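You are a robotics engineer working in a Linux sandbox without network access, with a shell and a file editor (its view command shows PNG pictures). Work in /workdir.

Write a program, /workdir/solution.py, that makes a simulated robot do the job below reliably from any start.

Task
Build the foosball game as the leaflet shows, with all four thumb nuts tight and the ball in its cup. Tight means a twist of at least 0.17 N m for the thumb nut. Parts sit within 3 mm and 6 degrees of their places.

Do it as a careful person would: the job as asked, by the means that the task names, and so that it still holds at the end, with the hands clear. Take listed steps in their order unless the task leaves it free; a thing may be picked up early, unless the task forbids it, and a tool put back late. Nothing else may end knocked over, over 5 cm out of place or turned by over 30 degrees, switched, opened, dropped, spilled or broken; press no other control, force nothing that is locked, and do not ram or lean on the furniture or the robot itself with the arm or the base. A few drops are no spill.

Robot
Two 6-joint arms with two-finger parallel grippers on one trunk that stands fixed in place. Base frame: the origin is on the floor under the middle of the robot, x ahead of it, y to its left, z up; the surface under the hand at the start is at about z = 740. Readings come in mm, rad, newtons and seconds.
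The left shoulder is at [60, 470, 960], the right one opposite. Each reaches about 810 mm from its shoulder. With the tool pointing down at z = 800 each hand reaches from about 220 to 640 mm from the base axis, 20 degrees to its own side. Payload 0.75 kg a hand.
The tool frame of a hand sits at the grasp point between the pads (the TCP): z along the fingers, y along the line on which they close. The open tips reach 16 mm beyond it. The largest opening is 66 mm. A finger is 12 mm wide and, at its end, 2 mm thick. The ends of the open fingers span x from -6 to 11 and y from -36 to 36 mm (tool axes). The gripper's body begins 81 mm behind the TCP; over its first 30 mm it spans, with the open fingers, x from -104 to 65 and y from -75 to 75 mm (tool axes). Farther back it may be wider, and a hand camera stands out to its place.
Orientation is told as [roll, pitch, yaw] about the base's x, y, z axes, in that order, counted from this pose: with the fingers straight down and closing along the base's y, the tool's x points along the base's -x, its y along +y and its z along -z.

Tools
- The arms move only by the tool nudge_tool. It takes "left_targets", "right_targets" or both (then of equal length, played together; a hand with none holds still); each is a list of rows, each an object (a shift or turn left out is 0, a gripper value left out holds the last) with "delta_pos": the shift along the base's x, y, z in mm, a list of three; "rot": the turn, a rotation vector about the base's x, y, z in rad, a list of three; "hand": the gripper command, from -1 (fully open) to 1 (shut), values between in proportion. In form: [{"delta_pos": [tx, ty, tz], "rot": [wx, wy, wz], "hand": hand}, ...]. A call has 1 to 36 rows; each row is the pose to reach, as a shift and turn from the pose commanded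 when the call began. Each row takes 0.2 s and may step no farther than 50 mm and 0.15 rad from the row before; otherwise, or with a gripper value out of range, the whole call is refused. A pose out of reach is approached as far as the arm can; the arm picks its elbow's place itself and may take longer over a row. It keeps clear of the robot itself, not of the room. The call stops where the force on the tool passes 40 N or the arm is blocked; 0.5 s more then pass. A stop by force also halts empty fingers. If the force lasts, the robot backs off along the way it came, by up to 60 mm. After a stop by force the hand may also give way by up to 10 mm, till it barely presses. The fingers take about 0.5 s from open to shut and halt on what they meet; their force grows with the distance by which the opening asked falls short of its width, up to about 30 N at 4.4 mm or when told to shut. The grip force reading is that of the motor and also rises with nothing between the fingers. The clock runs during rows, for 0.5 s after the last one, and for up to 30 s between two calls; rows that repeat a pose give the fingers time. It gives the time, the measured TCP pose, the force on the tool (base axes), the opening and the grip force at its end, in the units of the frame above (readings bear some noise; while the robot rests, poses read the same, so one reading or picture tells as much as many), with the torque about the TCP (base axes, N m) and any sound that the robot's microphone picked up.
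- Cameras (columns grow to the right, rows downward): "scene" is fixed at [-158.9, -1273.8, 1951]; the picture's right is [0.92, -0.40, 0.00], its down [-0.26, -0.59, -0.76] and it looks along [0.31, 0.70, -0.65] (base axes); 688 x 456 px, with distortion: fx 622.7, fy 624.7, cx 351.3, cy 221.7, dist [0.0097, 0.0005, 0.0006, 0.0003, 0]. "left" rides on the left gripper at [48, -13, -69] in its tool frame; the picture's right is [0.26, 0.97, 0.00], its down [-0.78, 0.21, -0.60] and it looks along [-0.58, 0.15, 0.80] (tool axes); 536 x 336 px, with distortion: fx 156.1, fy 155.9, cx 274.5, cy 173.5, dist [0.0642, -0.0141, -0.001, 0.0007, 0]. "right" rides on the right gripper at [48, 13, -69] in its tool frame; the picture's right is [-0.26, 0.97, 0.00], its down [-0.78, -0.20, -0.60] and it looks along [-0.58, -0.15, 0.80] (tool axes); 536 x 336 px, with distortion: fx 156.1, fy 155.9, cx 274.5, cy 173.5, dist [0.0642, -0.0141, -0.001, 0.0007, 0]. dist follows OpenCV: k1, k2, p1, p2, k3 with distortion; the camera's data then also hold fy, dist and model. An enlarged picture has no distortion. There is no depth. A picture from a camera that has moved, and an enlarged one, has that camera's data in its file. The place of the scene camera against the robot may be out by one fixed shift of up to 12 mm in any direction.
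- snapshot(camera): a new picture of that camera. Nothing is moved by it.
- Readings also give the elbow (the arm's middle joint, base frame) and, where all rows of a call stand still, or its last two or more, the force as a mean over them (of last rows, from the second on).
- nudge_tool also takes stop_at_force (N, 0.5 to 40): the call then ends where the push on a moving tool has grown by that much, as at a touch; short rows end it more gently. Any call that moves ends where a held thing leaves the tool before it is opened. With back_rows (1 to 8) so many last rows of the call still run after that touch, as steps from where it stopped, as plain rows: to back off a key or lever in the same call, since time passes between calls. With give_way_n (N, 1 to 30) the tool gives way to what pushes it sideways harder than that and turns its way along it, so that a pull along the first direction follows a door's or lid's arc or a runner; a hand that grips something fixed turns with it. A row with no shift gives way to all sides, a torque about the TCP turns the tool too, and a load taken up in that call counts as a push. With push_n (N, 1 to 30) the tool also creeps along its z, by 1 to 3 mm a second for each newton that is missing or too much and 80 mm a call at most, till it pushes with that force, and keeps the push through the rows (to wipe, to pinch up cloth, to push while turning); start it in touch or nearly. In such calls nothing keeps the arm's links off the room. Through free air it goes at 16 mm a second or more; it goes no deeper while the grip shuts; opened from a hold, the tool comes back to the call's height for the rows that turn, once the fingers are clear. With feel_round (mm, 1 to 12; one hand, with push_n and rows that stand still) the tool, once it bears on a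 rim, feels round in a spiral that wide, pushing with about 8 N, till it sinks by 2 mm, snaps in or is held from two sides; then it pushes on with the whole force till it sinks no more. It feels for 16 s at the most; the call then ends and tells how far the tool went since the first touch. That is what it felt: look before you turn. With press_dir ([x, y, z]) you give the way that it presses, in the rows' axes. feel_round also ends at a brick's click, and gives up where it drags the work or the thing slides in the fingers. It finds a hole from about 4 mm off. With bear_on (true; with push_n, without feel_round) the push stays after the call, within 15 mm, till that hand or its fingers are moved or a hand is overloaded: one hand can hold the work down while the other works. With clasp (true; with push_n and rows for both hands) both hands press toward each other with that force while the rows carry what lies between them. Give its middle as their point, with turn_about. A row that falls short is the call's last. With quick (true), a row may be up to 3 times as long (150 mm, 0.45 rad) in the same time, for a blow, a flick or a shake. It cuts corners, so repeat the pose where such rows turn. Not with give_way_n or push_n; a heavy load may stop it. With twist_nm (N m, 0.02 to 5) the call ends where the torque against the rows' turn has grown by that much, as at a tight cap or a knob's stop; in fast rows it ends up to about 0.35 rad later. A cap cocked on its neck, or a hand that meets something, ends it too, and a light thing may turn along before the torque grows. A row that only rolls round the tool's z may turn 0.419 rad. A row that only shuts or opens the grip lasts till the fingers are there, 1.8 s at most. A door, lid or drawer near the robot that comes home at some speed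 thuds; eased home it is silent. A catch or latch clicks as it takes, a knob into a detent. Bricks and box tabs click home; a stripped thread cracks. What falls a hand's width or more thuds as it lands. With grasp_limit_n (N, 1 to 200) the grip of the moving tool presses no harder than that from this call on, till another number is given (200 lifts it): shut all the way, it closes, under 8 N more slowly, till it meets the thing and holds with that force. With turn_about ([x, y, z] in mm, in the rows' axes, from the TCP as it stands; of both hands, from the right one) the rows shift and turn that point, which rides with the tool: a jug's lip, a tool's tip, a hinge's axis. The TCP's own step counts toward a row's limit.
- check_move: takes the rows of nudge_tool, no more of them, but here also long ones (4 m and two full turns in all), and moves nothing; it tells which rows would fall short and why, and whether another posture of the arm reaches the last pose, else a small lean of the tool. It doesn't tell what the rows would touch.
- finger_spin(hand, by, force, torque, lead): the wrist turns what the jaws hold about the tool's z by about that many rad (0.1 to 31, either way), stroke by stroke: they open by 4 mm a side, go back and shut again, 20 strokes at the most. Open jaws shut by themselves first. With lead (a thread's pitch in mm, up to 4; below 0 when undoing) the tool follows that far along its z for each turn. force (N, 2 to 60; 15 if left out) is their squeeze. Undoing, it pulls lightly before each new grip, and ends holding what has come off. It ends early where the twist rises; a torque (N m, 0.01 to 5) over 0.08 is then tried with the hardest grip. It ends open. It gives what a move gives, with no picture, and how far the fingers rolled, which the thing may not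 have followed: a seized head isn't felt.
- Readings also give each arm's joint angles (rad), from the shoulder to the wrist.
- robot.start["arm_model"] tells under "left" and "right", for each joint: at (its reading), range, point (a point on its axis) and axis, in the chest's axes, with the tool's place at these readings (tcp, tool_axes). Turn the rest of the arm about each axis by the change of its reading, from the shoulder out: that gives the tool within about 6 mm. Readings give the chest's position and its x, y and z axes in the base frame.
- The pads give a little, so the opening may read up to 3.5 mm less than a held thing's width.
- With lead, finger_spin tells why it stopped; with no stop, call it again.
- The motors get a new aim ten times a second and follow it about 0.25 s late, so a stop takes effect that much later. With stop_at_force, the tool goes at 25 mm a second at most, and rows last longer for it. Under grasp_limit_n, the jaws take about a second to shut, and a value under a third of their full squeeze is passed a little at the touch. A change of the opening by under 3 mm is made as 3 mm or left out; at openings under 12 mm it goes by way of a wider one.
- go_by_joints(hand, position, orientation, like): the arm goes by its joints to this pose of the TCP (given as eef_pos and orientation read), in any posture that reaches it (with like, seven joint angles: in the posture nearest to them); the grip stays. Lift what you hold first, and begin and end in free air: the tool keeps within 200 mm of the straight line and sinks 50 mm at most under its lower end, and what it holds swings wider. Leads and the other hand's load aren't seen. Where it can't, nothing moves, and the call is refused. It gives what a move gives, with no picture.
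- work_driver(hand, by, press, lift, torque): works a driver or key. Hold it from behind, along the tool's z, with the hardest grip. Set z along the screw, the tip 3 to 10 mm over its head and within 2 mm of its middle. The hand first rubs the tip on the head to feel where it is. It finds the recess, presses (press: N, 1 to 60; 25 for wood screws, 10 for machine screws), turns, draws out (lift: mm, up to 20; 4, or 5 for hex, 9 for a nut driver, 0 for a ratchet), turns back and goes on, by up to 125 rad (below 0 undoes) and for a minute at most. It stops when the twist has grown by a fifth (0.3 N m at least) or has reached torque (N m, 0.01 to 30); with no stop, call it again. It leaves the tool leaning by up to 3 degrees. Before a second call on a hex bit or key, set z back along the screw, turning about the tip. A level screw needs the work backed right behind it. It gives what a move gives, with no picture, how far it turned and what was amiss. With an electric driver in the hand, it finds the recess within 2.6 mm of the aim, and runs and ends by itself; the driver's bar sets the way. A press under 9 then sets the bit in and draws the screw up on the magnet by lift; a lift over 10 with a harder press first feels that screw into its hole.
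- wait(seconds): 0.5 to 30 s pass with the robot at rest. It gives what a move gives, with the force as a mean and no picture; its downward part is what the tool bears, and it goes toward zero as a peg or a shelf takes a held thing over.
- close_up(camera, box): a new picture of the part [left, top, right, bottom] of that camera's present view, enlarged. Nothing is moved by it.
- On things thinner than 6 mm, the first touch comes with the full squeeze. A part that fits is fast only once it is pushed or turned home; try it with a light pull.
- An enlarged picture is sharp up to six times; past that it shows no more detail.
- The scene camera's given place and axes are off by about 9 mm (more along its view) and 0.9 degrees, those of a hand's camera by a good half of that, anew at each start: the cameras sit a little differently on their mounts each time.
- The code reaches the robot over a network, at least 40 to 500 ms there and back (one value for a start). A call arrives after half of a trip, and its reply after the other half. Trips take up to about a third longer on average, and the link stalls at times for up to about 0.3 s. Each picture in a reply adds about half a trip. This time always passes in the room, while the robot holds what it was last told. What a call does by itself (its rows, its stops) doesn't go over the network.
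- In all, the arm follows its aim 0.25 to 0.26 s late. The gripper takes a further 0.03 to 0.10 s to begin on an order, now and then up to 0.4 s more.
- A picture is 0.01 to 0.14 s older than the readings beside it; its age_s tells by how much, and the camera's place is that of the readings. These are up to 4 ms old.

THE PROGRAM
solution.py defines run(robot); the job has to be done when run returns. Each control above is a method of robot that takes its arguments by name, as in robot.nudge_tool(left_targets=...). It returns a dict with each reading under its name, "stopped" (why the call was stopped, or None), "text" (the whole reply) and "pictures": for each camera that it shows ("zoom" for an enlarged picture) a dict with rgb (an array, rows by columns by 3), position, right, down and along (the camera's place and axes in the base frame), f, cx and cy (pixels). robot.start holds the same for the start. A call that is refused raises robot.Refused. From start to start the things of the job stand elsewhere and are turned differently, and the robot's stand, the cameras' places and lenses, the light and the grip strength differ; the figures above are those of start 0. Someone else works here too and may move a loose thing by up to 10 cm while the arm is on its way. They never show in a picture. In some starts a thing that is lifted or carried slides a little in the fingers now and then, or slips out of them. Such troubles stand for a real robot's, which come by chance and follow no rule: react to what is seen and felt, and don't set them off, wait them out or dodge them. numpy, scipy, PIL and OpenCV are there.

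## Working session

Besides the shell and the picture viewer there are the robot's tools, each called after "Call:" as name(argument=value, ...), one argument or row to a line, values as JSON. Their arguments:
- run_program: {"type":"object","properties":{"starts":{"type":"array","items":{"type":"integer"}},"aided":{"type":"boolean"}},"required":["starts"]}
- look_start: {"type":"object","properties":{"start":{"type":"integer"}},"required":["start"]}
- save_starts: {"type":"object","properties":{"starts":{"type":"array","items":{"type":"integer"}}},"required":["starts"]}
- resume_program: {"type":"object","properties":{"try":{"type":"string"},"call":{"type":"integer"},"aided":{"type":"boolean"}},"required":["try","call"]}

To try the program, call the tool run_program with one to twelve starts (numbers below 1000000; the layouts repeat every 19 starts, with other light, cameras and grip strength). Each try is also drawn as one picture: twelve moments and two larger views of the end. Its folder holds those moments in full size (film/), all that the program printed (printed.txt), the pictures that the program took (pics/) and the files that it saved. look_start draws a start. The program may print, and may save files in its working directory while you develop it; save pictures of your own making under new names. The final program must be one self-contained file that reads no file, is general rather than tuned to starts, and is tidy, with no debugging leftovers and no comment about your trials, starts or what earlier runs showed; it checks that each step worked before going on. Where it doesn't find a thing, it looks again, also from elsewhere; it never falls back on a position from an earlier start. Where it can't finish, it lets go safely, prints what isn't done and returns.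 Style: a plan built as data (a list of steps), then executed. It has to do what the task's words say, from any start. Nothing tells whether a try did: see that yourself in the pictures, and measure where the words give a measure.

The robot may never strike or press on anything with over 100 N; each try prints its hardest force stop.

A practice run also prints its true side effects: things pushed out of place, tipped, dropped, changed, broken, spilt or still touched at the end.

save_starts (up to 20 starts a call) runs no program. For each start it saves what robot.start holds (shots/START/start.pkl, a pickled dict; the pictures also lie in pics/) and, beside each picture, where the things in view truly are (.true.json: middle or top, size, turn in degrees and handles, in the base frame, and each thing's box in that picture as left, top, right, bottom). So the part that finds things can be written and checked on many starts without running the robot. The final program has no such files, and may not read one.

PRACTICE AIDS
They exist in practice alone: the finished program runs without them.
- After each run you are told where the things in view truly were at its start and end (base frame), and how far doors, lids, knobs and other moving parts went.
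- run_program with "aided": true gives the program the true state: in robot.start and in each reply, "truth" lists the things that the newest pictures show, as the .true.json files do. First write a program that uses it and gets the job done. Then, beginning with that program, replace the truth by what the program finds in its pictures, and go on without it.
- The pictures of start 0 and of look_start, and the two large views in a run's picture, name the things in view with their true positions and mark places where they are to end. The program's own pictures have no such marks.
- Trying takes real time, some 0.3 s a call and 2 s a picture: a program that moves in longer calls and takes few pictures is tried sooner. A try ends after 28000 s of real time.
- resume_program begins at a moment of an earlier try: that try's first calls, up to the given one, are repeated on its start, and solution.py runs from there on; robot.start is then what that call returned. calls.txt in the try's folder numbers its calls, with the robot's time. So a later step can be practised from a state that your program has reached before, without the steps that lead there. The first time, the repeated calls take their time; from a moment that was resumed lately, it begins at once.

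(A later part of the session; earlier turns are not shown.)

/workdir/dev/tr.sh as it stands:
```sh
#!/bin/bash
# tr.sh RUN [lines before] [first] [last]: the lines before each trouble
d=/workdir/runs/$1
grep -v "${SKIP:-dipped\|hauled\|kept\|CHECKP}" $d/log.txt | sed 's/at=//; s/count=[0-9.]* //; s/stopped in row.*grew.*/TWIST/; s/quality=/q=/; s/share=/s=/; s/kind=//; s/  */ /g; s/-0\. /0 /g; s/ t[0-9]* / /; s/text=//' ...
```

```bash
cd /workdir; sed -n 128,200p src/n_hands.py; cat src/o_builder.py
```

```text
        self.sight_load(self.close_looks(arm, 12, (35, 160)), 3.0)

    def lift(self):
        """Lifts the held thing a little, and draws it out from under a rod or rail."""
        arm, thing, table = self.load.arm, self.load.thing, self.table
        bulk = apply(arm.tool, np.vstack([opened(arm.opening), apply(self.load.hold, thing.kind.skin)])) + EZ * 10
        if thing.kind.shape.reach < 70 and Relief([other.body for other in table.seated.values()]).gap(bulk, 2) < 0:
            shifts = np.array([spin[:3, 0] * distance for distance in range(6, 66, 6) for spin in spins(12)])
            for shift in shifts[table.relief(thing).gap(bulk + shifts[:, None], 4) > 0][:1]:
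                arm.glide(arm.within_reach(shifted(arm.tool, 1.2 * shift + EZ * 10)), 6)
        arm.glide(arm.within_reach(shifted(arm.tool, EZ * 28)), 6)

    def sight_load(self, views, slide):
        """Sees how the thing sits in the fingers; it has likely slid by about `slide`, but may have gone farther."""
        load = self.load
        thing, tool, best = load.thing, load.arm.tool, 0.0
        before, turns = tool @ load.hold, np.array([0.7, 2 if thing.kind.shape.reach > 30 else 0.7, 0.5])
        for size in (slide, 7.0) * load.held:
            thing.pose = before
            doubt = spread(turns * size, np.array([1, 0.4, 1]) * size, tool, apply(tool, PAD) - before[:3, 3])
            share = self.refit(views, thing, doubt)
            if share > best + 0.08:
                best, load.hold = share, inverse(tool) @ thing.pose
            if best > 0.62:
                break
        thing.pose = tool @ load.hold
        if not best:
            raise Trouble(f"the {thing.kind.name} does not sit in the fingers as it should")

    # Putting down.

    def set_down(self, place, grasp, opening):
        """Puts the held thing down in a free spot, also if it is hard to make out in the fingers."""
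        load, table = self.load, self.table
        arm, local = load.arm, inverse(table.cabinet.pose) @ place
        tool = load.feasible(place, grasp, table.relief(load.thing)) @ inverse(load.hold)
        self.go(arm, arm.within_reach(shifted(tool, EZ * 22)), load)
        with contextlib.suppress(Trouble):
            if place[2, 3] > TABLE + WALL_TOP:
                place = self.sight_both(1.5) @ local
            else:
                self.sight_load(self.close_looks(arm, 12, (35, 160)), 1.5)
        place = load.feasible(place, grasp, table.relief(load.thing))
        arm.glide(shifted(place @ inverse(load.hold), EZ * 13), 8)
        arm.dip(shifted(place @ inverse(load.hold), EZ * 5))
        arm.sink((arm.tool @ load.hold)[2, 3] - place[2, 3] + 2.0)
        load.thing.pose = load.thing.kind.settled(place)[1]
        self.let_go(arm, opening)

    def sight_both(self, slide=0.8):
        """The cabinet's pose and the held thing's, both from the same pictures."""
        arm = self.load.arm
        views = self.close_looks(arm, 16, (38, 160))
        self.sight_load(views, slide)
        return self.sight_cabinet(arm, views)

    def insert(self, step, end):
        """Brings the held thing over its seat, turned about like `end`, down through its gates, and lets it go."""
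        load, table = self.load, self.table
        arm, kind = load.arm, load.thing.kind
        top = max([level for level, _ in kind.gates] + [3.0])
        for rise, freedom in ((20 if kind.gates else 34, math.pi), (10, 35 * DEG)):
            poses, costs = seatings(kind, table.cabinet.pose @ step.release)
            turns = turns_from(poses, end)
            ends = load.ends(poses, np.where(turns <= freedom, costs + turns, np.inf), table.relief(load.thing))
            if not ends.possible[0]:
                raise Trouble(f"the {kind.name} can't be seated as it is held")
            end, target = ends.pose[0], inverse(table.cabinet.pose) @ ends.pose[0]
            over = shifted(end, EZ * (top + rise)) @ inverse(load.hold)
            if rise > 10:
                self.go(arm, arm.within_reach(over), load)
            else:
                above = shifted(over, EZ * max(arm.tool[2, 3] - over[2, 3], 0))


# ---------------------------------------------------------------- working through the plan

ATTEMPTS = 9


class Builder(Hands):
    """Carries out the steps of the plan, and starts a step afresh where something goes wrong."""

    def __init__(self, robot):
        super().__init__(robot)
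        self.done, self.failed_grasps = [], []
        self.tries, self.relay_costs = dict.fromkeys(PLAN, 0), dict.fromkeys(PLAN, RELAY_COST)

    @property
    def waiting(self):
        return [step for step in PLAN if step not in self.done]

    def margin(self, step):
        """The reach to spare that a step is planned with; it grows with each setback."""
        return float(np.clip(5 + 5 * self.tries[step], 10, 25))

    def needs(self):
        """What each waiting step still asks of the cabinet's station."""
        return {step: [Need.to_seat(step, self.arms, self.table, self.relay_costs[step], self.margin(step))
                       for _ in range(step not in self.table.seated)]
                + [Need.to_tighten(step, self.arms) for _ in range(step.screwed)] for step in self.waiting}

    def candidates(self, step):
        """The loose things that suit a step; one that lies in the cabinet has to go first."""
        return ([thing for thing in self.table.inside() if thing.kind is step.kind]
                or [thing for thing in self.table.loose if thing.kind is step.kind])

    def make_room(self, step):
        """Once the score bars are on, no pin is left to draw the cabinet by: all that follows has to be in reach."""
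        table, needs = self.table, self.needs()
        firm = needs.pop(step) + [Need.to_take(thing, self.arms, table) for thing in table.inside() if thing.kind is step.kind]
        later, things = sum(needs.values(), []), self.candidates(step) * (step not in table.seated)
        if things and all(hemmed_in(thing, self.arms, table) for thing in things):
            self.inspect(things[0])
            firm.append(Berth(things[0]))
        if step.kind in BARS.values() and len(needs) == 1:
            firm, later = firm + later, [Need.to_take(table.seated[rod], self.arms, table) for rod in SLIDING]
        self.station(firm, later)

    def next_step(self):
        """The step of the present stage that is easiest as the cabinet stands."""
        here, needs = station_of(self.table.cabinet.pose), self.needs()
        return min((step for step in needs if step.stage == self.waiting[0].stage),
                   key=lambda step: sum(need.cost(*here)[0] for need in needs[step]))

    def plan(self, step, thing, relays=True):
        return plan_leg(self.arms, self.table, thing, step, self.margin(step), self.failed_grasps, relays)

    def choose(self, step):
        """The leg for the handiest loose thing that suits a step, once the hand hovers before it."""
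        things = self.candidates(step)
        if len(things) > 1:
            things.sort(key=lambda thing: getattr(self.plan(step, thing, False), "cost", np.inf))
        for thing in things:
            self.inspect(thing)
            for again in (True, True, False):
                leg = self.plan(step, thing)
                if not leg or leg.cost > 3 * self.relay_costs[step] + 8 + 10 * (thing.pose[2, 2] < 0.8):
                    break
                record("leg", None, arm=leg.arm.side, cost=leg.cost, last=leg.last, start=leg.tool, end=leg.end @ leg.grasp)
                if self.hover(leg) or not again:
                    return leg
        self.relay_costs[step] += 5
        raise Trouble(f"no hand can bring a {step.kind.name} to its seat")

    def review(self):
        """Looks where the rods have crept to, and whether all that nothing holds down is still in its seat."""
        table, views = self.table, self.locate_cabinet()
        for step in [step for step in self.done if not step.screwed]:
            thing, sliding = table.seated[step], step in SLIDING
            doubt = spread(0.2, (5.5, 0.4, 0.4), thing.pose) + thing.kind.sway(thing.pose) if sliding else spread(1, 1.5)
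            found = fit(views, thing.kind.shape, thing.pose, doubt, table.bodies(thing))
            shows = found.share > 0.42 and (sliding or norm((found.pose - thing.pose)[:2, 3]) < 4.5)
            record("reviewed", None, kind=thing.kind, share=found.share, count=found.count, shows=shows)
            if shows and sliding:
                thing.pose = found.pose
            over = Relief([table.seated[other].body for other in table.seated if other.stage > step.stage])
            if shows or found.count < 15 or over.gap(apply(thing.pose, thing.kind.skin)) < 0 or self.tries[step] > ATTEMPTS:
                continue
            self.done.remove(step)
            table.loose.append(table.seated.pop(step))
            if not self.is_seated(step, thing):
                raise Trouble(f"the {thing.kind.name} has left its seat")
            self.done.append(step)

    def fetch(self, step):
        """Brings a thing to the step's seat, by way of other places where no single grasp will do."""
        table = self.table
        self.tries[step] += 1
        missing = [s.kind for s in self.waiting if s not in table.seated]
        wanted = min(missing.count(step.kind), 1 + (self.tries[step] in (2, 3)))
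        if sum(thing.kind is step.kind for thing in table.loose) < wanted or self.tries[step] % 4 == 0:
            self.survey(missing)
        for thing in self.candidates(step):
            if norm((thing.pose - table.cabinet.pose @ step.seat)[:2, 3]) < 12 and self.is_seated(step, thing):
                return
        self.make_room(step)
        self.review()
        for _ in range(4):
            leg = self.choose(step)
            self.failed_grasps.append(leg.tool)
            self.take(leg)
            if leg.last:
                self.insert(step, leg.end)
                if not self.is_seated(step, leg.thing, leg.arm):
                    raise Trouble(f"the {step.kind.name} is not in its seat")
                return
            self.set_down(leg.end, leg.grasp, leg.openings[1])
        raise Trouble(f"the {step.kind.name} does not get nearer to its seat")

    def carry_out(self, step):
        """Does a step, unless one of an earlier stage has come undone and has to go first."""
        if step.stage > self.waiting[0].stage:
            return
        if step not in self.table.seated:
            self.fetch(step)
        if step.screwed:
            self.make_room(step)
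            self.tighten(step)
        self.done.append(step)
        self.failed_grasps.clear()

    def free_hands(self):
        """Puts down what a hand still holds, opens the hands and lifts them clear."""
        load = self.load
        if load and load.held:
            arm, kind = load.arm, load.thing.kind
            self.lift()
            relief, middle = self.table.relief(load.thing), load.thing.middle[:2]

            def preference(places):
                return stretch(arm, places) + 0.4 * np.linalg.norm(places - middle, axis=1) + 2 * np.abs(relief.under(places) - TABLE)

            rest = kind.settled(arm.tool @ load.hold)[0]
            poses = np.vstack([pose(EZ * rise) @ leanings(kind, rest, False)[0] for rise in (0, 6)])
            places = spots(kind, rest, relief, self.table.cabinet.pose, preference, 400)
            choices = [load.ends(spot @ poses, 0.5 * poses[:, 2, 3] + 0.04 * (spot[2, 3] - TABLE) + 4 * narrow, relief)
                       for spot, narrow in places]
            best = min(choices, key=lambda ends: ends.cost[0], default=None)
            if best and best.possible[0]:
                self.set_down(best.pose[0], inverse(load.hold), best.opening[0])
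        elif load:
            load.thing.pose = load.arm.tool @ load.hold
        for arm in self.arms:
            if arm not in self.parked:
                self.let_go(arm, min(arm.opening + 12, OPEN))

    def attempt(self, title, action, *arguments):
        """Tells whether the action worked within a few attempts."""
        for count in range(ATTEMPTS):
            self.leniency = min(0.04 * count, 0.12)
            try:
                if count:
                    self.free_hands()
                    self.locate_cabinet()
                action(*arguments)
                return True
            except Trouble as trouble:
                print(f"{title}: {trouble}")
                record("trouble", None, text=str(trouble))
        return False

    def prepare(self):
        self.calibrate()
        self.survey([step.kind for step in PLAN])

    def withdraw(self):
        self.free_hands()
        for arm in self.arms:
            self.park(arm)

    def finish(self):
        for step in SLIDING:
            if not self.attempt(step.title, self.centre, step):
                print(f"not done: centring the {step.title}")
        self.attempt("checking the game", self.review)

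    def build(self):
        going = self.attempt("looking round", self.prepare)
        while going and self.waiting:
            record("checkpoint", None, builder=self)
            step = self.next_step()
            going = self.attempt(step.title, self.carry_out, step)
            if not self.waiting:
                record("checkpoint", None, builder=self)
                self.finish()
        self.attempt("clearing the hands", self.withdraw)


def run(robot):
    builder = Builder(robot)
    builder.build()
    for step in builder.waiting:
        print(f"not done: {step.title}")
```

```bash
cd /workdir; cat src/k_legs.py; cat src/c_parts.py
```

```text
# ---------------------------------------------------------------- choosing grasps

STEEP, STEEPEST, STEEPEST_RIGHTING = 37 * DEG, 46 * DEG, 56 * DEG
RELAY_COST = 3.0


class Grasps:
    """Tool poses in a thing's frame, with the width between the fingers and a cost for each."""

    def __init__(self, tools, widths, costs):
        self.tools, self.widths, self.costs = np.array(tools), np.array(widths, float), np.array(costs, float)


@functools.lru_cache(maxsize=None)
def grasps_of(kind):
    """All ways to hold a kind. It costs extra where the camera misses its marks, or can't tell a nut's tilt."""
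    rows = []
    for (point, line, width, cost), side, angle in itertools.product(kind.grips, SIDES, range(0, 360, 9)):
        upright = -unit(EZ - line * line[2]) if abs(line[2]) < 0.999 else EY
        fingers = turn(line * angle * DEG) @ upright
        rotation = np.column_stack([np.cross(side * line, fingers), side * line, fingers])
        if (kind.rests @ fingers).min() > -math.cos(STEEPEST_RIGHTING):
            continue
        for beyond, extra in ((8.0, 0.0), (4.5, 0.3)):
            tool = pose(point - rotation @ (PAD - EZ * beyond), rotation)
            points = apply(tool, np.vstack([opened(width + 3), BODY_POINTS]))
            if kind.shape.clearance(points, 2).min() > 0.5:
                x, _, z = (apply(inverse(tool), np.reshape(kind.marks, (-1, 3))) - CAMERA).T
                unseen = len(x) and not ((x < 0.08 * z) & (x > -0.45 * z)).any()
                head_on = np.interp(unit(apply(tool, CAMERA) - point)[2], np.cos([26 * DEG, 12 * DEG]), (0, 3)) * (kind is NUT)
                rows.append((tool, width, cost + extra + 1.5 * unseen + head_on))
    return Grasps(*zip(*rows))


class Ends:
    """For each grasp, the best of some poses of a thing: its cost, the pose, and the opening to use there.

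    `margin` is the reach to spare that is wanted, as the thing may come to sit askew in the fingers.
    """

    def __init__(self, arm, grasps, poses, costs, relief, wanted=True, steepest=STEEPEST, margin=1.0):
        upright = -np.einsum("pk,gk->pg", poses[:, 2, :3], grasps.tools[:, :3, 2])
        place, grasp = np.nonzero((upright > math.cos(steepest)) & wanted)
        tools = poses[place] @ grasps.tools[grasp]
        cost = np.broadcast_to(costs, len(poses))[place] + 0.8 * (np.arccos(upright[place, grasp].clip(0, 1)) / (25 * DEG)) ** 2
        if arm:
            room = np.minimum(arm.room(tools), arm.room(pose(EZ * 30) @ tools) + 3)
            cost = cost + np.interp(room, (0, margin, margin + 14), (1 + 0.3 * margin, 1, 0))
            cost[(room < 0) | cramped(tools)] = np.inf
        keep = np.isfinite(cost)
        place, grasp, tools, cost = place[keep], grasp[keep], tools[keep], cost[keep]
        openings = np.minimum(grasps.widths[grasp] + [[11.0], [5.0]], OPEN)
        near = np.array([snags(relief, tools, openings[0]), snags(relief, tools, openings[1]) + 0.7])
        cost, opening = cost + near.min(0), np.choose(near.argmin(0), openings)
        self.all = grasp, tools, cost
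        order = np.argsort(-cost)
        self.cost, self.opening = np.full(len(grasps.tools), np.inf), np.zeros(len(grasps.tools))
        self.pose = np.zeros_like(grasps.tools)
        self.cost[grasp[order]], self.opening[grasp[order]], self.pose[grasp[order]] = cost[order], opening[order], poses[place[order]]

    @property
    def possible(self):
        return np.isfinite(self.cost)


class Leg:
    """One arm takes a thing with one grasp and puts it down: in its seat if `last`, else on the way."""

    def __init__(self, arm, thing, pick, drop, last, extra=0.0):
        grasps = grasps_of(thing.kind)
        costs = grasps.costs + pick.cost + drop.cost
        k = costs.argmin()
        self.arm, self.thing, self.last, self.cost = arm, thing, last, costs[k] + extra
        self.grasp, self.width, self.openings = grasps.tools[k], grasps.widths[k], (pick.opening[k], drop.opening[k])
        self.start, self.taking, self.end = thing.pose, inverse(thing.pose) @ pick.pose[k], drop.pose[k]

    @property
    def tool(self):
        """Where the hand has to be to take the thing as it lies now."""
        return self.thing.pose @ self.taking @ self.grasp


def takings(thing):
    """The poses that a thing may have once the fingers are shut on it, and their costs.

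    Fingers that come a little askew to its flat sides turn it square to them.
    """
    kind = thing.kind
    middle, cants = pose(kind.grips[0][0] * EZ), (0, -9, 9, -16, 16) if len(kind.rolls) == 1 and len(kind.twins) < 3 else (0,)
    poses = np.array([thing.pose @ middle @ pose(rotation=turn(EX * cant * DEG)) @ inverse(middle) for cant in cants])
    return (poses[:, None] @ kind.twins).reshape(-1, 4, 4), np.repeat(0.25 * np.abs(cants), len(kind.twins))


def seatings(kind, place):
    """The poses in which a thing may go into its seat, and their costs."""
    poses = (place @ kind.twins[:, None] @ kind.rolls).reshape(-1, 4, 4)
    return poses, 6 * (1 - poses[:, 2, 2])


@functools.lru_cache(maxsize=None)
def footprint(kind, rest):
    """Points under a resting thing: where it needs support, and where it needs room."""
    corners = apply(kind.resting(kind.rests[rest]), kind.shape.corners)[:, :2]
    low, high = corners.min(0), corners.max(0)
    middle, half = (low + high) / 2, (high - low) / 2
    return [np.pad(grid(*(np.linspace(m - h, m + h, int(h / 3) + 2) for m, h in zip(middle, size))), ((0, 0), (0, 1)))
            for size in (0.75 * half, half + 4)]


def stretch(arm, places):
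    """How far places on the table are beyond an arm's easy reach."""
    return np.maximum(np.linalg.norm(places - arm.link.shoulder[:2], axis=1) - 530, 0)


def spots(kind, rest, relief, cabinet, preference, count):
    """Level places with room for a thing, the most preferred first, as poses of the support and costs."""
    places = grid(np.arange(200, 720, 7.0), np.arange(-560, 561, 7.0))
    chance = np.random.default_rng(0)
    places = places[np.argsort(preference(places) + chance.uniform(0, 45, len(places)))[:6000]]
    frames = levelled(cabinet) @ np.vstack([spins(24), spins(4), spins(4), spins(4)])[chance.integers(36, size=len(places))]
    frames[:, :2, 3] = places
    support, room = (carried(frames, points) for points in footprint(kind, rest))
    level, around = relief.under(support), relief.under(room, 2)
    frames[:, 2, 3] = level.max(1)
    good = (np.ptp(level, axis=1) < 1.5) & (around.max(1) < level.max(1) + 1.5) & (around.min(1) > TABLE - 5)
    good &= np.isin(np.rint((level.max(1) - TABLE) / 10), (0, 1, 3, 9))
    narrow = np.ptp(around, axis=1) > 3
    perches = [(cabinet @ step.seat @ pose(EZ * RAIL_HEIGHT), 4.0) for step in PLAN if step.kind is RAIL and kind in BARS.values()]
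    perches = [perch for perch in perches if abs(relief.gap(apply(perch[0], footprint(kind, 0)[0]))) < 1.5 and not rest]
    return perches + list(zip(frames[good], 2.5 * narrow[good]))[:count]


def leanings(kind, rest, righting):
    """Poses in which a thing may be let go so that it comes to this rest, and their costs."""
    poses, costs = [kind.resting(kind.rests[rest])], [0.0]
    axes = (EX,) if kind.shape.slender else (EX, EY)
    for side, axis, angle, rise in itertools.product(SIDES, axes, kind.leans * righting, (0, 9)):
        poses.append(shifted(kind.resting(turn(side * axis * angle * DEG) @ kind.rests[rest]), EZ * rise))
        costs.append(1.5 + 0.3 * (angle - min(kind.leans)) + 0.15 * rise)
    return (kind.twins[:, None] @ np.array(poses)).reshape(-1, 4, 4), np.tile(costs, len(kind.twins))


def plan_leg(arms, table, thing, step, margin, avoid=(), relays=True):
    """The cheapest next leg that brings a thing to a step's seat, or nearer to it; or None.

    Grasps like those in `avoid` have failed before.
    """
    kind, grasps, relief, cabinet = thing.kind, grasps_of(thing.kind), table.relief(thing), table.cabinet.pose
    righting = bool(thing.pose[2, 2] < 0.8)
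    steepest = STEEPEST_RIGHTING if righting else STEEPEST
    picks = {arm: Ends(arm, grasps, *takings(thing), relief, steepest=steepest) for arm in arms}
    for pick, failed in itertools.product(picks.values(), avoid):
        pick.cost += 2.0 * (np.abs(pick.pose @ grasps.tools - failed)[:, :3] < (0.3, 0.3, 0.3, 8)).all((1, 2))
    drops = {arm: Ends(arm, grasps, *seatings(kind, cabinet @ step.release), relief, margin=margin) for arm in arms}
    legs = [Leg(arm, thing, picks[arm], drops[arm], True) for arm in arms]
    pairs = itertools.product((a for a in arms if picks[a].possible.any()), (a for a in arms if drops[a].possible.any()))
    for (first, second), rest in itertools.product(pairs, range(len(kind.rests))):
        if not relays or min(leg.cost for leg in legs) < RELAY_COST + 1.5:
            break
        lifted_out = rest > 0 and rest == kind.settled(thing.pose)[0] and min(leg.cost for leg in legs) > 25
        if rest and kind.rests[rest][2] < thing.pose[2, 2] + 0.5 and not lifted_out:
            continue

        def preference(places):
            return stretch(first, places) + stretch(second, places) + 0.1 * np.linalg.norm(places - thing.middle[:2], axis=1)

        poses, costs = leanings(kind, rest, righting and not lifted_out)
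        places = [(spot, narrow) for spot, narrow in spots(kind, rest, relief, cabinet, preference, 700)
                  if not righting or relief.under(spot[:3, 3], 50 * lifted_out) < TABLE + 12 + 10 * lifted_out]
        for count, (spot, narrow) in enumerate(places[:15 if lifted_out else 100 if righting else None]):
            if count > 20 and min(leg.cost for leg in legs) < RELAY_COST + 0.03 * count:
                break
            drop = Ends(first, grasps, spot @ poses, costs, relief, picks[first].possible, steepest, 8.0)
            if drop.cost.min() < GRAZE + 3 * righting:
                there = Thing(kind, spot @ kind.resting(kind.rests[rest]))
                again = Ends(second, grasps, *takings(there), relief, drops[second].possible)
                onward = min(Leg(second, there, again, drops[second], True).cost, 10 + 3 * rest if righting else np.inf)
                legs.append(Leg(first, thing, picks[first], drop, False, RELAY_COST + narrow + onward))
    best = min(legs, key=lambda leg: leg.cost)
    return best if np.isfinite(best.cost) else None


# ---------------------------------------------------------------- the parts

TABLE = 740.0
BOARD = 8.0
WALL_TOP, PITCH_LEVEL, POCKET_FLOOR, ROD_LEVEL, CUP_FLOOR = 82.0, 28.0, 25.0, 73.7, 56.4
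STUD, STUD_TOP, PIN_TOP = (70.0, 79.0), 103.0, 91.0
RAIL_HEIGHT, RAIL_TOP, BALL_RADIUS = 12.0, 94.0, 9.0
SIDES = (-1, 1)


def cabinet_shape():
    """x runs to the blue end, the cup hangs on the -y side, the origin is on the table."""
    top, pitch = WALL_TOP, PITCH_LEVEL
    solids = [box("pitch", (-135.3, 135.3), (-73, 73), (24, pitch)), box("wood", (-135, 135), (-73, 73), (16, 24)),
              box("wood", (-13.3, 13.3), (-111.7, -108.2), (53, 63.5), 0.6),
              box("wood", (-13.3, 13.3), (-88.5, -84), (53, 63.5), 0.6),
              box("wood", (-13.3, 13.3), (-111.7, -84), (53, CUP_FLOOR), 0.6)]
    lines = [painted_line([(0, -73, pitch), (0, 73, pitch)], 1.2), painted_circle(EZ * pitch, 24, 1.2)]
    cuts = [-147] + [x + s * 4.35 for x in (-105, -35, 35, 105) for s in SIDES] + [147]
    for s in SIDES:
        wall = (s * 72.9, s * 85)
        solids += [box("wood", (-147, 147), wall, (15.6, 70.6), 1.0),
                   box("red" if s < 0 else "blue", (s * 102.45, s * 135.3), (-29.4, 29.4), (27, pitch + 0.05)),
                   box("wood", (s * 135, s * 174.4), (-33.3, 33.3), (18, POCKET_FLOOR), 1.0),
                   box("wood", (s * 168.5, s * 174.4), (-33.3, 33.3), (23, 33.6), 1.0),
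                   box("wood", (s * 9.8, s * 13.3), (-111.7, -84), (53, 63.5), 0.6)]
        for a, b in zip(cuts[::2], cuts[1::2]):
            profile = ((a, 68), (b, 68), (a, top - 2.2), (b, top - 2.2), (a + 2.2, top), (b - 2.2, top))
            solids.append(hull("wood", [(x, y, z) for y in wall for x, z in profile], 0.5))
        lines.append(painted_line([(s * x, y, pitch) for x, y in
                                   ((135, 46.65), (83.7, 46.65), (83.7, -46.65), (135, -46.65))], 1.2))
        for t in SIDES:
            stud = np.array([s * STUD[0], t * STUD[1], 0])
            solids += [box("wood", (s * 134.8, s * 147), (t * 27.7, t * 76), (15.6, top), 1.0),
                       box("wood", (s * 145, s * 174.4), (t * 27.5, t * 33.3), (23, 33.6), 1.0),
                       box("wood", (s * 122, s * 147), (t * 60, t * 85), (0, 16), 1.0),
                       cylinder("steel", stud + EZ * (top - 1), stud + EZ * STUD_TOP, 3.05, 1.0),
                       cylinder("brass", (s * 141, t * 43, top - 1), (s * 141, t * 43, PIN_TOP), 2.55, 2.0)]
    return Shape(solids, lines)


def goal_shape():
    """Open toward -x."""
    solids = [box("white", (-16, 16), (-27, 27), heights, 0.6) for heights in ((0, 3), (47, 50))]
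    solids.append(box("net", (14, 15.5), (-24, 24), (3, 47)))
    for s in SIDES:
        solids.append(box("net", (-13, 13), (s * 25, s * 26.5), (3, 47)))
        solids += [box("white", (t * 13, t * 16), (s * 24, s * 27), (1, 49), 0.6) for t in SIDES]
    return Shape(solids)


def nut_shape():
    return Shape([cylinder("black", EZ * 4.8, EZ * 16, 12.2, 0.2), cylinder("brass", EZ * 0, EZ * 4.8, 7.7, 0.2),
                  cylinder("hole", EZ * -0.05, EZ * 16.05, 3.25)])


def bar_shape(colour):
    """Along x."""
    solids = [box(colour, (-54, 54), (-8, 8), (0, 10.8), 0.8), cylinder("steel", (-33, 0, 19.5), (33, 0, 19.5), 1.2)]
    for s in SIDES:
        solids += [box(colour, (s * 30.8, s * 34.8), (-2.6, 2.6), (10, 25), 0.6),
                   cylinder("bore", (s * 43, 0, -0.05), (s * 43, 0, 10.85), 3.0)]
    solids += [cylinder("white", (x - 3.9, 0, 19.5), (x + 3.9, 0, 19.5), 5, 3.8) for x in range(-18, 19, 9)]
    return Shape(solids)


def rail_shape():
    return Shape([box("rail", (-147, 147), (-9, 9), (0, RAIL_HEIGHT), 0.8)]
                 + [cylinder("bore", (s * STUD[0], 0, -0.05), (s * STUD[0], 0, RAIL_HEIGHT + 0.05), 3.4) for s in SIDES])


def rod_shape(colour, men):
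    """Along x with the handle at -x; the origin is on the axis, between the bumpers."""
    solids = [cylinder("steel", EX * -107, EX * 111, 3.25, 0.3), cylinder(colour, EX * -159, EX * -107, 8.3, 1.5)]
    solids += [cylinder("black", EX * (s * 54.2), EX * (s * 60.6), 6.55, 1.0) for s in SIDES]
    for x in men:
        solids += [box(colour, (x - 8.75, x + 8.75), (-5.8, 5.8), (-13.5, 8.1), 2.0),
                   box("white", (x - 7, x + 7), (-5.05, 5.05), (-24.3, -12.5), 1.5),
                   box(colour, (x - 4.45, x + 4.45), (-3.6, 3.6), (-37.5, -23.5), 1.0),
                   box("black", (x - 4.9, x + 4.9), (-4.25, 4.25), (-41.8, -37.1), 1.0), sphere("skin", (x, 0, 14.3), 6)]
    return Shape(solids)


RAIL_RESTS = (43.0, 87.0)


def tray_shape():
    solids = [box("board", (-160, 160), (-109, 109), (0, BOARD), 0.5), box("board", (124, 146), (-51, -29), (7, 13), 0.5)]
    solids += [box("board", (s * 89, s * 101), (33, 98), (7, 16), 0.5) for s in SIDES]
    solids += [cylinder("board", (x, y, 7), (x, y, 20), 2.2) for x in (-128, -83) for y in (-12, -68)]
    return Shape(solids)


def rack_shape():
    return Shape([box("board", (-160, 160), (-108, 108), (0, BOARD), 0.5)]
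                 + [box("board", (s * 71, s * 81), (-100, 100), (7, 61), 0.5) for s in SIDES])


def leaflet_shape():
    """It faces -x and leans back on a flat foot; the origin is under its lower edge."""
    return Shape([hull("white", [(x + d, y, z) for x, z in ((0, 1), (140, 266)) for y in (-210, 210) for d in (0, 4)]),
                  box("net", (4, 190), (-210, 210), (0, 2))])


def finger_shape(margin=0.0):
    """The finger on the +y side, with its tip's inner face at y = 0."""
    m = margin
    return Shape([hull("finger", [(x, y, 16 + m) for x in (-2.2 - m, 7.6 + m) for y in (-m, 1.7 + m)]
                       + [(x, y, -44) for x in (-21.4 - m, 20.5 + m) for y in (4.7 - m, 25 + m)])])


CABINET = cabinet_shape()
FINGER, FINGER_SHADOW = finger_shape(), finger_shape(1.5)
```

```bash
cd /workdir; cat src/h_arm.py
```

```text
# ---------------------------------------------------------------- an arm with its camera

OPEN = 66.0
MIRROR = np.diag([1.0, -1.0, 1.0, 1.0])
DEAD_BAND = np.array([0.12, 0.15, 0.13, 0.17, 0.22, 0.16]) * DEG
DROOP, DRAG = 1.5 * DEG, 0.9 * DEG
ROW_SHIFT, ROW_TURN, CALL_ROWS = 48.0, 0.145, 36
DIP, BASE_GIVE, ASTRAY = 7.0, 14.0, 6 * DEG
WORKING_POSTURE = np.array([0.0, -0.5, 1.0, 0.0, 1.1, 0.0])
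ERROR_SIZES = np.r_[[0.3 * DEG] * 3, [1.5] * 3, [2 * DEG] * 6, [1.0 * DEG] * 3, [0.8 * DEG] * 3, [6.0, 6.0, 9.0]]


class Trouble(Exception):
    """Something did not go as planned; the step may be tried again."""


class Arm:
    """Moves one hand in true coordinates.

    The readings are off by `errors`: a twist of the base, six joint offsets, the give of
    three joints under weight, and a twist of the camera on its mount.
    """

    def __init__(self, robot, side):
        self.robot, self.side, self.sign = robot, side, 1 if side == "left" else -1
        self.link = Linkage(robot.start["arm_model"][side], robot.start["chest position"])
        self.lens = {key: value for key, value in robot.start["pictures"][side].items() if key != "rgb"}
        self.blank = View(robot.start["pictures"][side])
        self.errors, self.error_doubt = np.zeros(len(ERROR_SIZES)), np.diag(ERROR_SIZES ** 2)
        self.slack, self.bias, self.tint = np.zeros(6), np.zeros(6), np.zeros(3)
        self.note(robot.start)
        self.aim = self.halt()
        self.given_mount = inverse(self.link.tool(self.read)) @ self.blank.pose

    def note(self, reply):
        side = self.side
        tool = pose(reply[f"{side}_eef_pos"], Rotation.from_euler("xyz", reply[f"{side}_orientation"]).as_matrix() @ DOWN)
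        self.read = self.link.angles(tool) + self.slack
        self.opening, self.reply, self.just_read = float(reply[f"{side}_opening"]), reply, True
        return reply

    # From readings to true poses and back.

    @property
    def base(self):
        shoulder = pose(self.link.shoulder)
        return moved(shoulder, self.errors[:6]) @ inverse(shoulder)

    @property
    def mount(self):
        return moved(self.given_mount, self.errors[15:])

    def offsets(self, read):
        give = np.zeros(6)
        give[[1, 2, 4]] = self.errors[12:15] * self.link.sag(read)[[1, 2, 4]]
        return self.errors[6:12] + give

    def tool_at(self, read):
        return self.base @ self.link.tool(read + self.offsets(read))

    @property
    def tool(self):
        return self.tool_at(self.read)

    def reading_for(self, tool):
        angles = self.link.angles(inverse(self.base) @ tool)
        return angles - self.offsets(angles - self.errors[6:12])

    def levers(self, read, point):
        """The twist that each error gives to something at this point that rides on the camera."""
        tool, axes, points = self.link.chain(read + self.offsets(read))
        base, tool = self.base, self.base @ tool

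        def hinges(directions, through):
            return np.vstack([directions.T, np.cross(directions, point - through).T])

        def slides(directions):
            return np.vstack([np.zeros((3, 3)), directions.T])

        joints = hinges(axes @ base[:3, :3].T, apply(base, points))
        return np.hstack([hinges(np.eye(3), self.link.shoulder), slides(np.eye(3)), joints,
                          (joints * self.link.sag(read))[:, [1, 2, 4]],
                          hinges(tool[:3, :3].T, (tool @ self.mount)[:3, 3]), slides(tool[:3, :3].T)])

    def doubt(self, point):
        """How far off something at this point may appear in the camera."""
        levers = self.levers(self.read, point)
        return levers @ self.error_doubt @ levers.T + spread(0.3, 1.2, about=self.tool[:3, 3] - point)

    # Pictures.

    def fingers(self, shape=FINGER_SHADOW):
        return [(shape, flip @ pose(EY * self.opening / 2)) for flip in (np.eye(4), MIRROR)]

    def look(self, points=None):
        """A view from the hand's camera, enlarged on these points."""
        if points is None:
            picture = self.robot.snapshot(camera=self.side)["pictures"][self.side]
        else:
            picture = self.robot.close_up(camera=self.side, box=self.frame(points))["pictures"]["zoom"]
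        view = View(picture)
        read = self.link.angles(view.pose @ inverse(self.given_mount))
        if self.just_read:
            self.slack = self.slack + read - self.read
        self.read, self.just_read = read, False
        view.read, view.pose, view.tint = read, self.tool @ self.mount, self.tint
        view.fingers = [(shape, inverse(self.mount) @ place) for shape, place in self.fingers()]
        return view

    def frame(self, points):
        """The box of the camera's picture that holds these points."""
        size = self.blank.size
        local = apply(inverse(self.tool @ self.mount), points)
        flat = np.clip(local[:, :2] / np.maximum(local[:, 2:], 15), -1.8, 1.8)
        squares = np.minimum((flat ** 2).sum(1, keepdims=True), 3)
        k1, k2 = np.asarray(self.lens.get("dist", (0, 0)))[:2]
        pixels = np.clip(flat * (1 + k1 * squares + k2 * squares ** 2) * self.blank.f + self.blank.centre, 0, size)
        low, high = pixels.min(0), pixels.max(0)
        half = size / 2 * np.clip(((high - low + 8) / size).max(), 1 / 6, 0.98)
        middle = np.clip((low + high) / 2, half, size - half)
        return [float(v) for v in (*(middle - half), *(middle + half))]

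    # Moves.

    def lead(self, read, way):
        """How far the command has to run ahead of joints that move this way."""
        sag = self.link.sag(read)
        return way * (DEAD_BAND + DRAG * np.abs(sag)) - DROOP * sag + self.bias

    def halt(self):
        """What the robot commands at the start and after a stop: the pose it is in, with its weight made up for."""
        return self.read - DROOP * self.link.sag(self.read)

    def take_command(self):
        """Tells the robot outright to hold the hand where it is; rows only tell it shifts from what it commands."""
        self.aim, side = self.link.bounded(self.halt()), self.side
        tool = self.link.tool(self.aim)
        with contextlib.suppress(self.robot.Refused):
            self.note(self.robot.go_by_joints(hand=side, position=tool[:3, 3].tolist(), like=self.reply[f"{side}_joint angles"],
                                              orientation=Rotation.from_matrix(tool[:3, :3] @ DOWN).as_euler("xyz").tolist()))

    def learn(self, miss):
        self.bias = np.clip(self.bias - miss, -3 * DEG, 3 * DEG)

    def follow(self, path, opening=None, free=True, **options):
        """Leads the joints through these readings. In free air, what they miss corrects later commands."""
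        track = np.vstack([self.read, path])
        ways = np.clip((track[1:] - track[np.maximum(np.arange(len(path)) - 2, 0)]) / (0.04 * DEG), -1, 1)
        self.command([read + self.lead(read, way) for read, way in zip(path, ways)], opening, **options)
        if not free:
            return
        stray = np.abs(self.aim - self.halt()).max()
        record("followed" if stray > 3 * DEG else "tow", None, stray=(self.aim - self.halt()) / DEG * [DEG, DEG, DEG, 1, 1, 1])
        if stray > ASTRAY:
            self.take_command()
            self.bias = np.zeros(6)
            raise Trouble(f"the {self.side} hand did not get where it was sent")
        self.learn(np.where(np.abs(ways[-1]) == 1, 0.4, 0) * (self.read - path[-1]))

    def rows(self, before, after):
        """Aims from one to another, in steps that are short enough for a row each."""
        step = difference(self.link.tool(after), self.link.tool(before))
        count = math.ceil(max(norm(step[:3]) / ROW_TURN, norm(step[3:]) / ROW_SHIFT))
        if count <= 1:
            return [after]
        marks = np.linspace(before, after, count + 1)
        return [row for pair in zip(marks, marks[1:]) for row in self.rows(*pair)]

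    def nudge(self, targets, **options):
        try:
            return self.note(self.robot.nudge_tool(**{f"{self.side}_targets": targets}, **options))
        except self.robot.Refused as refusal:
            raise Trouble(f"a move of the {self.side} arm was refused: {refusal}") from refusal

    def command(self, aims, opening=None, **options):
        aims = [self.link.bounded(aim) for aim in aims]
        rows = [row for pair in zip([self.aim] + aims, aims) for row in self.rows(*pair)]
        for first in range(0, len(rows), CALL_ROWS):
            chunk, origin = rows[first:first + CALL_ROWS], self.link.tool(self.aim)
            steps = [difference(self.link.tool(aim), origin) for aim in chunk]
            targets = [{"delta_pos": step[3:].tolist(), "rot": step[:3].tolist()} for step in steps]
            if opening is not None:
                targets[0]["hand"] = float(np.clip(1 - 2 * opening / OPEN, -1, 1))
            reply = self.nudge(targets, **options)
            self.aim = chunk[-1].copy()
            if reply["stopped"] or "out of reach" in reply["text"]:
                self.take_command()
                if reply["stopped"] or np.abs(self.aim - chunk[-1]).max() > ASTRAY / 2:
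                    raise Trouble(f"the {self.side} arm was stopped: {reply['stopped'] or 'out of reach'}")

    def line(self, start, end, step=40.0):
        """Readings along a straight line between two tool poses."""
        twist = difference(end, start)
        count = int(max(norm(twist[3:]) / step, norm(twist[:3]) / min(0.13, step * 0.01))) + 1
        return list(np.unwrap([self.reading_for(moved(start, twist * k / count)) for k in range(count + 1)], axis=0)[1:])

    def arc(self, start, end):
        """Readings along the way on which all joints turn evenly between two tool poses."""
        a, b = self.reading_for(start), self.reading_for(end)
        marks = [self.link.tool(a + (b - a) * share) for share in np.linspace(0, 1, 9)]
        steps = np.array([difference(p, q) for p, q in zip(marks[1:], marks)])
        count = int(8 * max(np.linalg.norm(steps[:, :3], axis=1).max() / 0.135,
                            np.linalg.norm(steps[:, 3:], axis=1).max() / 42)) + 1
        return [a + (b - a) * (k + 1) / count for k in range(count)]

    def glide(self, tool, step=40.0, **options):
        self.follow(self.line(self.tool, tool, step), **options)

    def grip(self, opening, **options):
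        self.command([self.aim], opening, **options)

    def sweep(self, tool, **options):
        self.follow(self.arc(self.tool, tool), **options)

    def relax(self):
        """Takes the strain out of the joints, so that the hand won't spring when it lets go."""
        self.command([self.read + self.lead(self.read, 0)])

    def slope(self, tool, way):
        """How the readings change for each mm that the hand goes this way from a pose."""
        return wrap(self.reading_for(tool) - self.reading_for(shifted(tool, -5 * way))) / 5

    def dip(self, tool, way=-EZ):
        """Backs off and comes to a pose along `way`, with every joint from the same side each time.

        Friction then repeats itself, so what one dip misses corrects the next.
        """
        if norm(tool[:3, 3] - self.tool[:3, 3]) > 40 or turns_from(tool, self.tool) > 20 * DEG:
            raise Trouble(f"the {self.side} hand is not near its aim")
        goal, slope = self.line(self.tool, tool)[-1], self.slope(tool, way)
        side = np.where(slope > -0.01 * DEG, 1.0, -1.0)
        slant = side * np.maximum(np.abs(slope), 0.045 * DEG)
        back = DIP + (self.tool[:3, 3] - tool[:3, 3]) @ way
        stages = [(read, -side * (np.abs(slope) > 0.01 * DEG))
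                  for read in self.line(self.tool, shifted(self.tool, -way * back), 8) * int(back > 0)]
        stages += [(goal - slant * DIP, -side)] * 2 + [(goal - slant * left, side) for left in (4.5, 2.5, 0.9, 0)]
        self.command([read + self.lead(read, ways) for read, ways in stages])
        record("dipped", None, miss=difference(self.tool, tool), joints=(self.read - goal) / DEG * [DEG, DEG, DEG, 1, 1, 1], side=side.astype(int).tolist(), bias=self.bias / DEG * [DEG, DEG, DEG, 1, 1, 1])
        miss = norm(self.tool[:3, 3] - tool[:3, 3])
        if miss > 17:
            self.relax()
            raise Trouble(f"the {self.side} hand is held up")
        self.learn(np.interp(miss, (1.5, 4, 7, 20), (0.4, 0.75, 0.75, 0.25)) * (self.read - goal))

    def sink(self, depth, way=-EZ, step=1.7):
        """Goes on after a dip, or with a negative depth comes back, without looking at the readings."""
        origin = self.link.tool(self.aim)
        way = way @ self.base[:3, :3]
        depths = np.linspace(0, depth, math.ceil(abs(depth) / step) + 1)[1:]
        self.command([self.link.angles(shifted(origin, way * d)) for d in depths])

    def haul(self, tool):
        """Drags something along a line in short stages; each makes up for part of what the joints gave before."""
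        path = self.line(self.tool, tool, 9)
        strain = np.zeros(6)
        strain[0] = BASE_GIVE * (path[-1] - self.read)[0] / max(norm((tool - self.tool)[:3, 3]), 5)
        for count, read in enumerate(path + [path[-1]] * 3):
            aim = read + self.lead(read, np.clip((read - self.read) / (0.4 * DEG), -1, 1)) + strain
            self.command([(self.aim + aim) / 2, aim])
            record("hauled", None, miss=difference(self.tool, self.tool_at(read)), strain=strain / DEG * [DEG, DEG, DEG, 1, 1, 1], opening=self.opening)
            strain += 0.45 * (read - self.read)
            if count >= len(path) - 1 and norm((tool - self.tool)[:3, 3]) < 5:
                break

    def roll(self, angle, step, sink=0.0, **options):
        """Turns the wrist alone, in rows of `step`, while the hand sinks a little."""
        origin, count, targets = self.link.tool(self.aim), math.ceil(abs(angle) / step), []
        for share in np.arange(1, count + 1) / count:
            end = shifted(origin @ flat_pose(0, 0, 0, angle * share), -EZ * sink * share)
            change = difference(end, origin)
            targets.append({"delta_pos": change[3:].tolist(), "rot": change[:3].tolist()})
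        reply = self.nudge(targets, **options)
        self.aim = self.halt() if reply["stopped"] else self.link.angles(end)
        if "out of reach" in reply["text"]:
            self.take_command()
        return reply

    # Reach.

    def room(self, tools):
        """How well one pose or an array of them can be reached, roughly in mm to spare."""
        return self.link.room(self.link.angles(inverse(self.base) @ tools) - self.offsets(WORKING_POSTURE))

    def within_reach(self, tool, pull=0.0):
        """The pose, drawn toward the shoulder by `pull` and as much more as its reach needs."""
        inward = unit((self.link.shoulder - self.link.wrist(tool)) * [1, 1, 0])
        while norm(self.link.wrist(shifted(tool, inward * pull)) - self.link.shoulder) > self.link.longest and pull < 400:
            pull += 2
        return shifted(tool, inward * pull)
```

```bash
cd /workdir; cat runs/056_start55/printed.txt | head -40; dev/tr.sh 056_start55 30 1 1
```

```text
nut at the red end, cup's side: the thumb nut is not in its seat
nut at the red end, cup's side: the thumb nut is not as it was
nut at the red end, cup's side: the thumb nut is not where it was
nut at the red end, cup's side: the thumb nut is not where it was
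nut at the blue end, plain side: the thumb nut is not where it was
nut at the blue end, plain side: the thumb nut is not where it was
nut at the blue end, plain side: no hand can bring a thumb nut to its seat
nut at the blue end, plain side: no hand can bring a thumb nut to its seat
nut at the blue end, plain side: no hand can bring a thumb nut to its seat
nut at the blue end, plain side: no hand can bring a thumb nut to its seat
nut at the blue end, plain side: no hand can bring a thumb nut to its seat
nut at the blue end, plain side: no hand can bring a thumb nut to its seat
stopped
done 11
calls 2166 t 3949 cpu 893
c863 reviewed rail s=0.80 shows=True
c863 reviewed rail s=0.81 shows=True
c867 #264 thumb nut s=0.79 weakest=0.79 (428.8,-337.7,738.8|-13 t14)
c867 #266 thumb nut s=0.89 weakest=0.88 (458.6,-288.7,744.2|-3 t1)
c867 leg arm=right cost=1.52 last=True start=(427.1,-341.5,765.1|92 t13) end=(353.8,122.0,858.8|-120 t27)
c872 #267 thumb nut s=0.87 weakest=0.86 (429.3,-338.0,740.3|-13 t15)
c875 close in miss=[ 1. -0.56 -0.35]
c877 shut opening=21.60 miss=[ 0.24 -0.09 0.39 -1.46 -0.71 -0.75]
c880 #268 thumb nut s=0.82 weakest=0.77 (428.5,-336.7,771.6|-87 t16)
c883 #269 thumb nut s=0.68 weakest=0.61 (354.7,121.8,860.4|60 t1)
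c883 #270 cabinet s=0.88 (433.5,53.6,740.6|-89 t0)
c886 #271 thumb nut s=0.74 weakest=0.73 (354.7,122.4,854.3|60 t0)
c886 #272 cabinet s=0.89 (433.1,53.5,740.4|-90 t0)
c891 #273 thumb nut s=0.58 weakest=0.59 (354.6,91.8,836.6|60 t1)
c891 #274 thumb nut s=0.60 weakest=0.61 (353.6,91.3,837.1|60 t1)
c891 #275 cabinet s=0.80 (433.3,53.4,740.4|-90 t0)
c891 sounded height=2.41
c895 #276 thumb nut s=0.75 weakest=0.74 (352.0,118.6,855.2|61 t0)
c895 #277 cabinet s=0.85 (432.8,53.7,740.7|-90 t0)
c896 dip aim=[0. 0. 0.] tried=[ 0.83 -0.66 0 ] height=1.05
c897 dip aim=[0. 0. 0.] tried=[ 0.07 0.36 0 ] height=2.58
c898 peck height=-1.93 offset=[ 0.47 0.63 0 ]
c900 #278 thumb nut s=0.69 weakest=0.67 (350.2,119.9,844.6|60 t0)
c900 #279 cabinet s=0.83 (433.0,53.6,740.8|-90 t0)
c900 seen height=-1.86 offset=[ 0.71 0.92 0 ]
c904 text said=heard: thud
c907 #280 cabinet s=0.82 (433.0,53.4,740.2|-90 t0)
c911 #281 cabinet s=0.78 (433.8,54.1,740.0|-90 t0)
c911 #282 thumb nut s=0.23 weakest=0.16 (346.4,131.5,839.3|68 t66)
c911 seated miss=[[0.0, 0.0, 0.0], [0.0, 0.0, 0.0]]
c911 trouble the thumb nut is not in its seat
--
```

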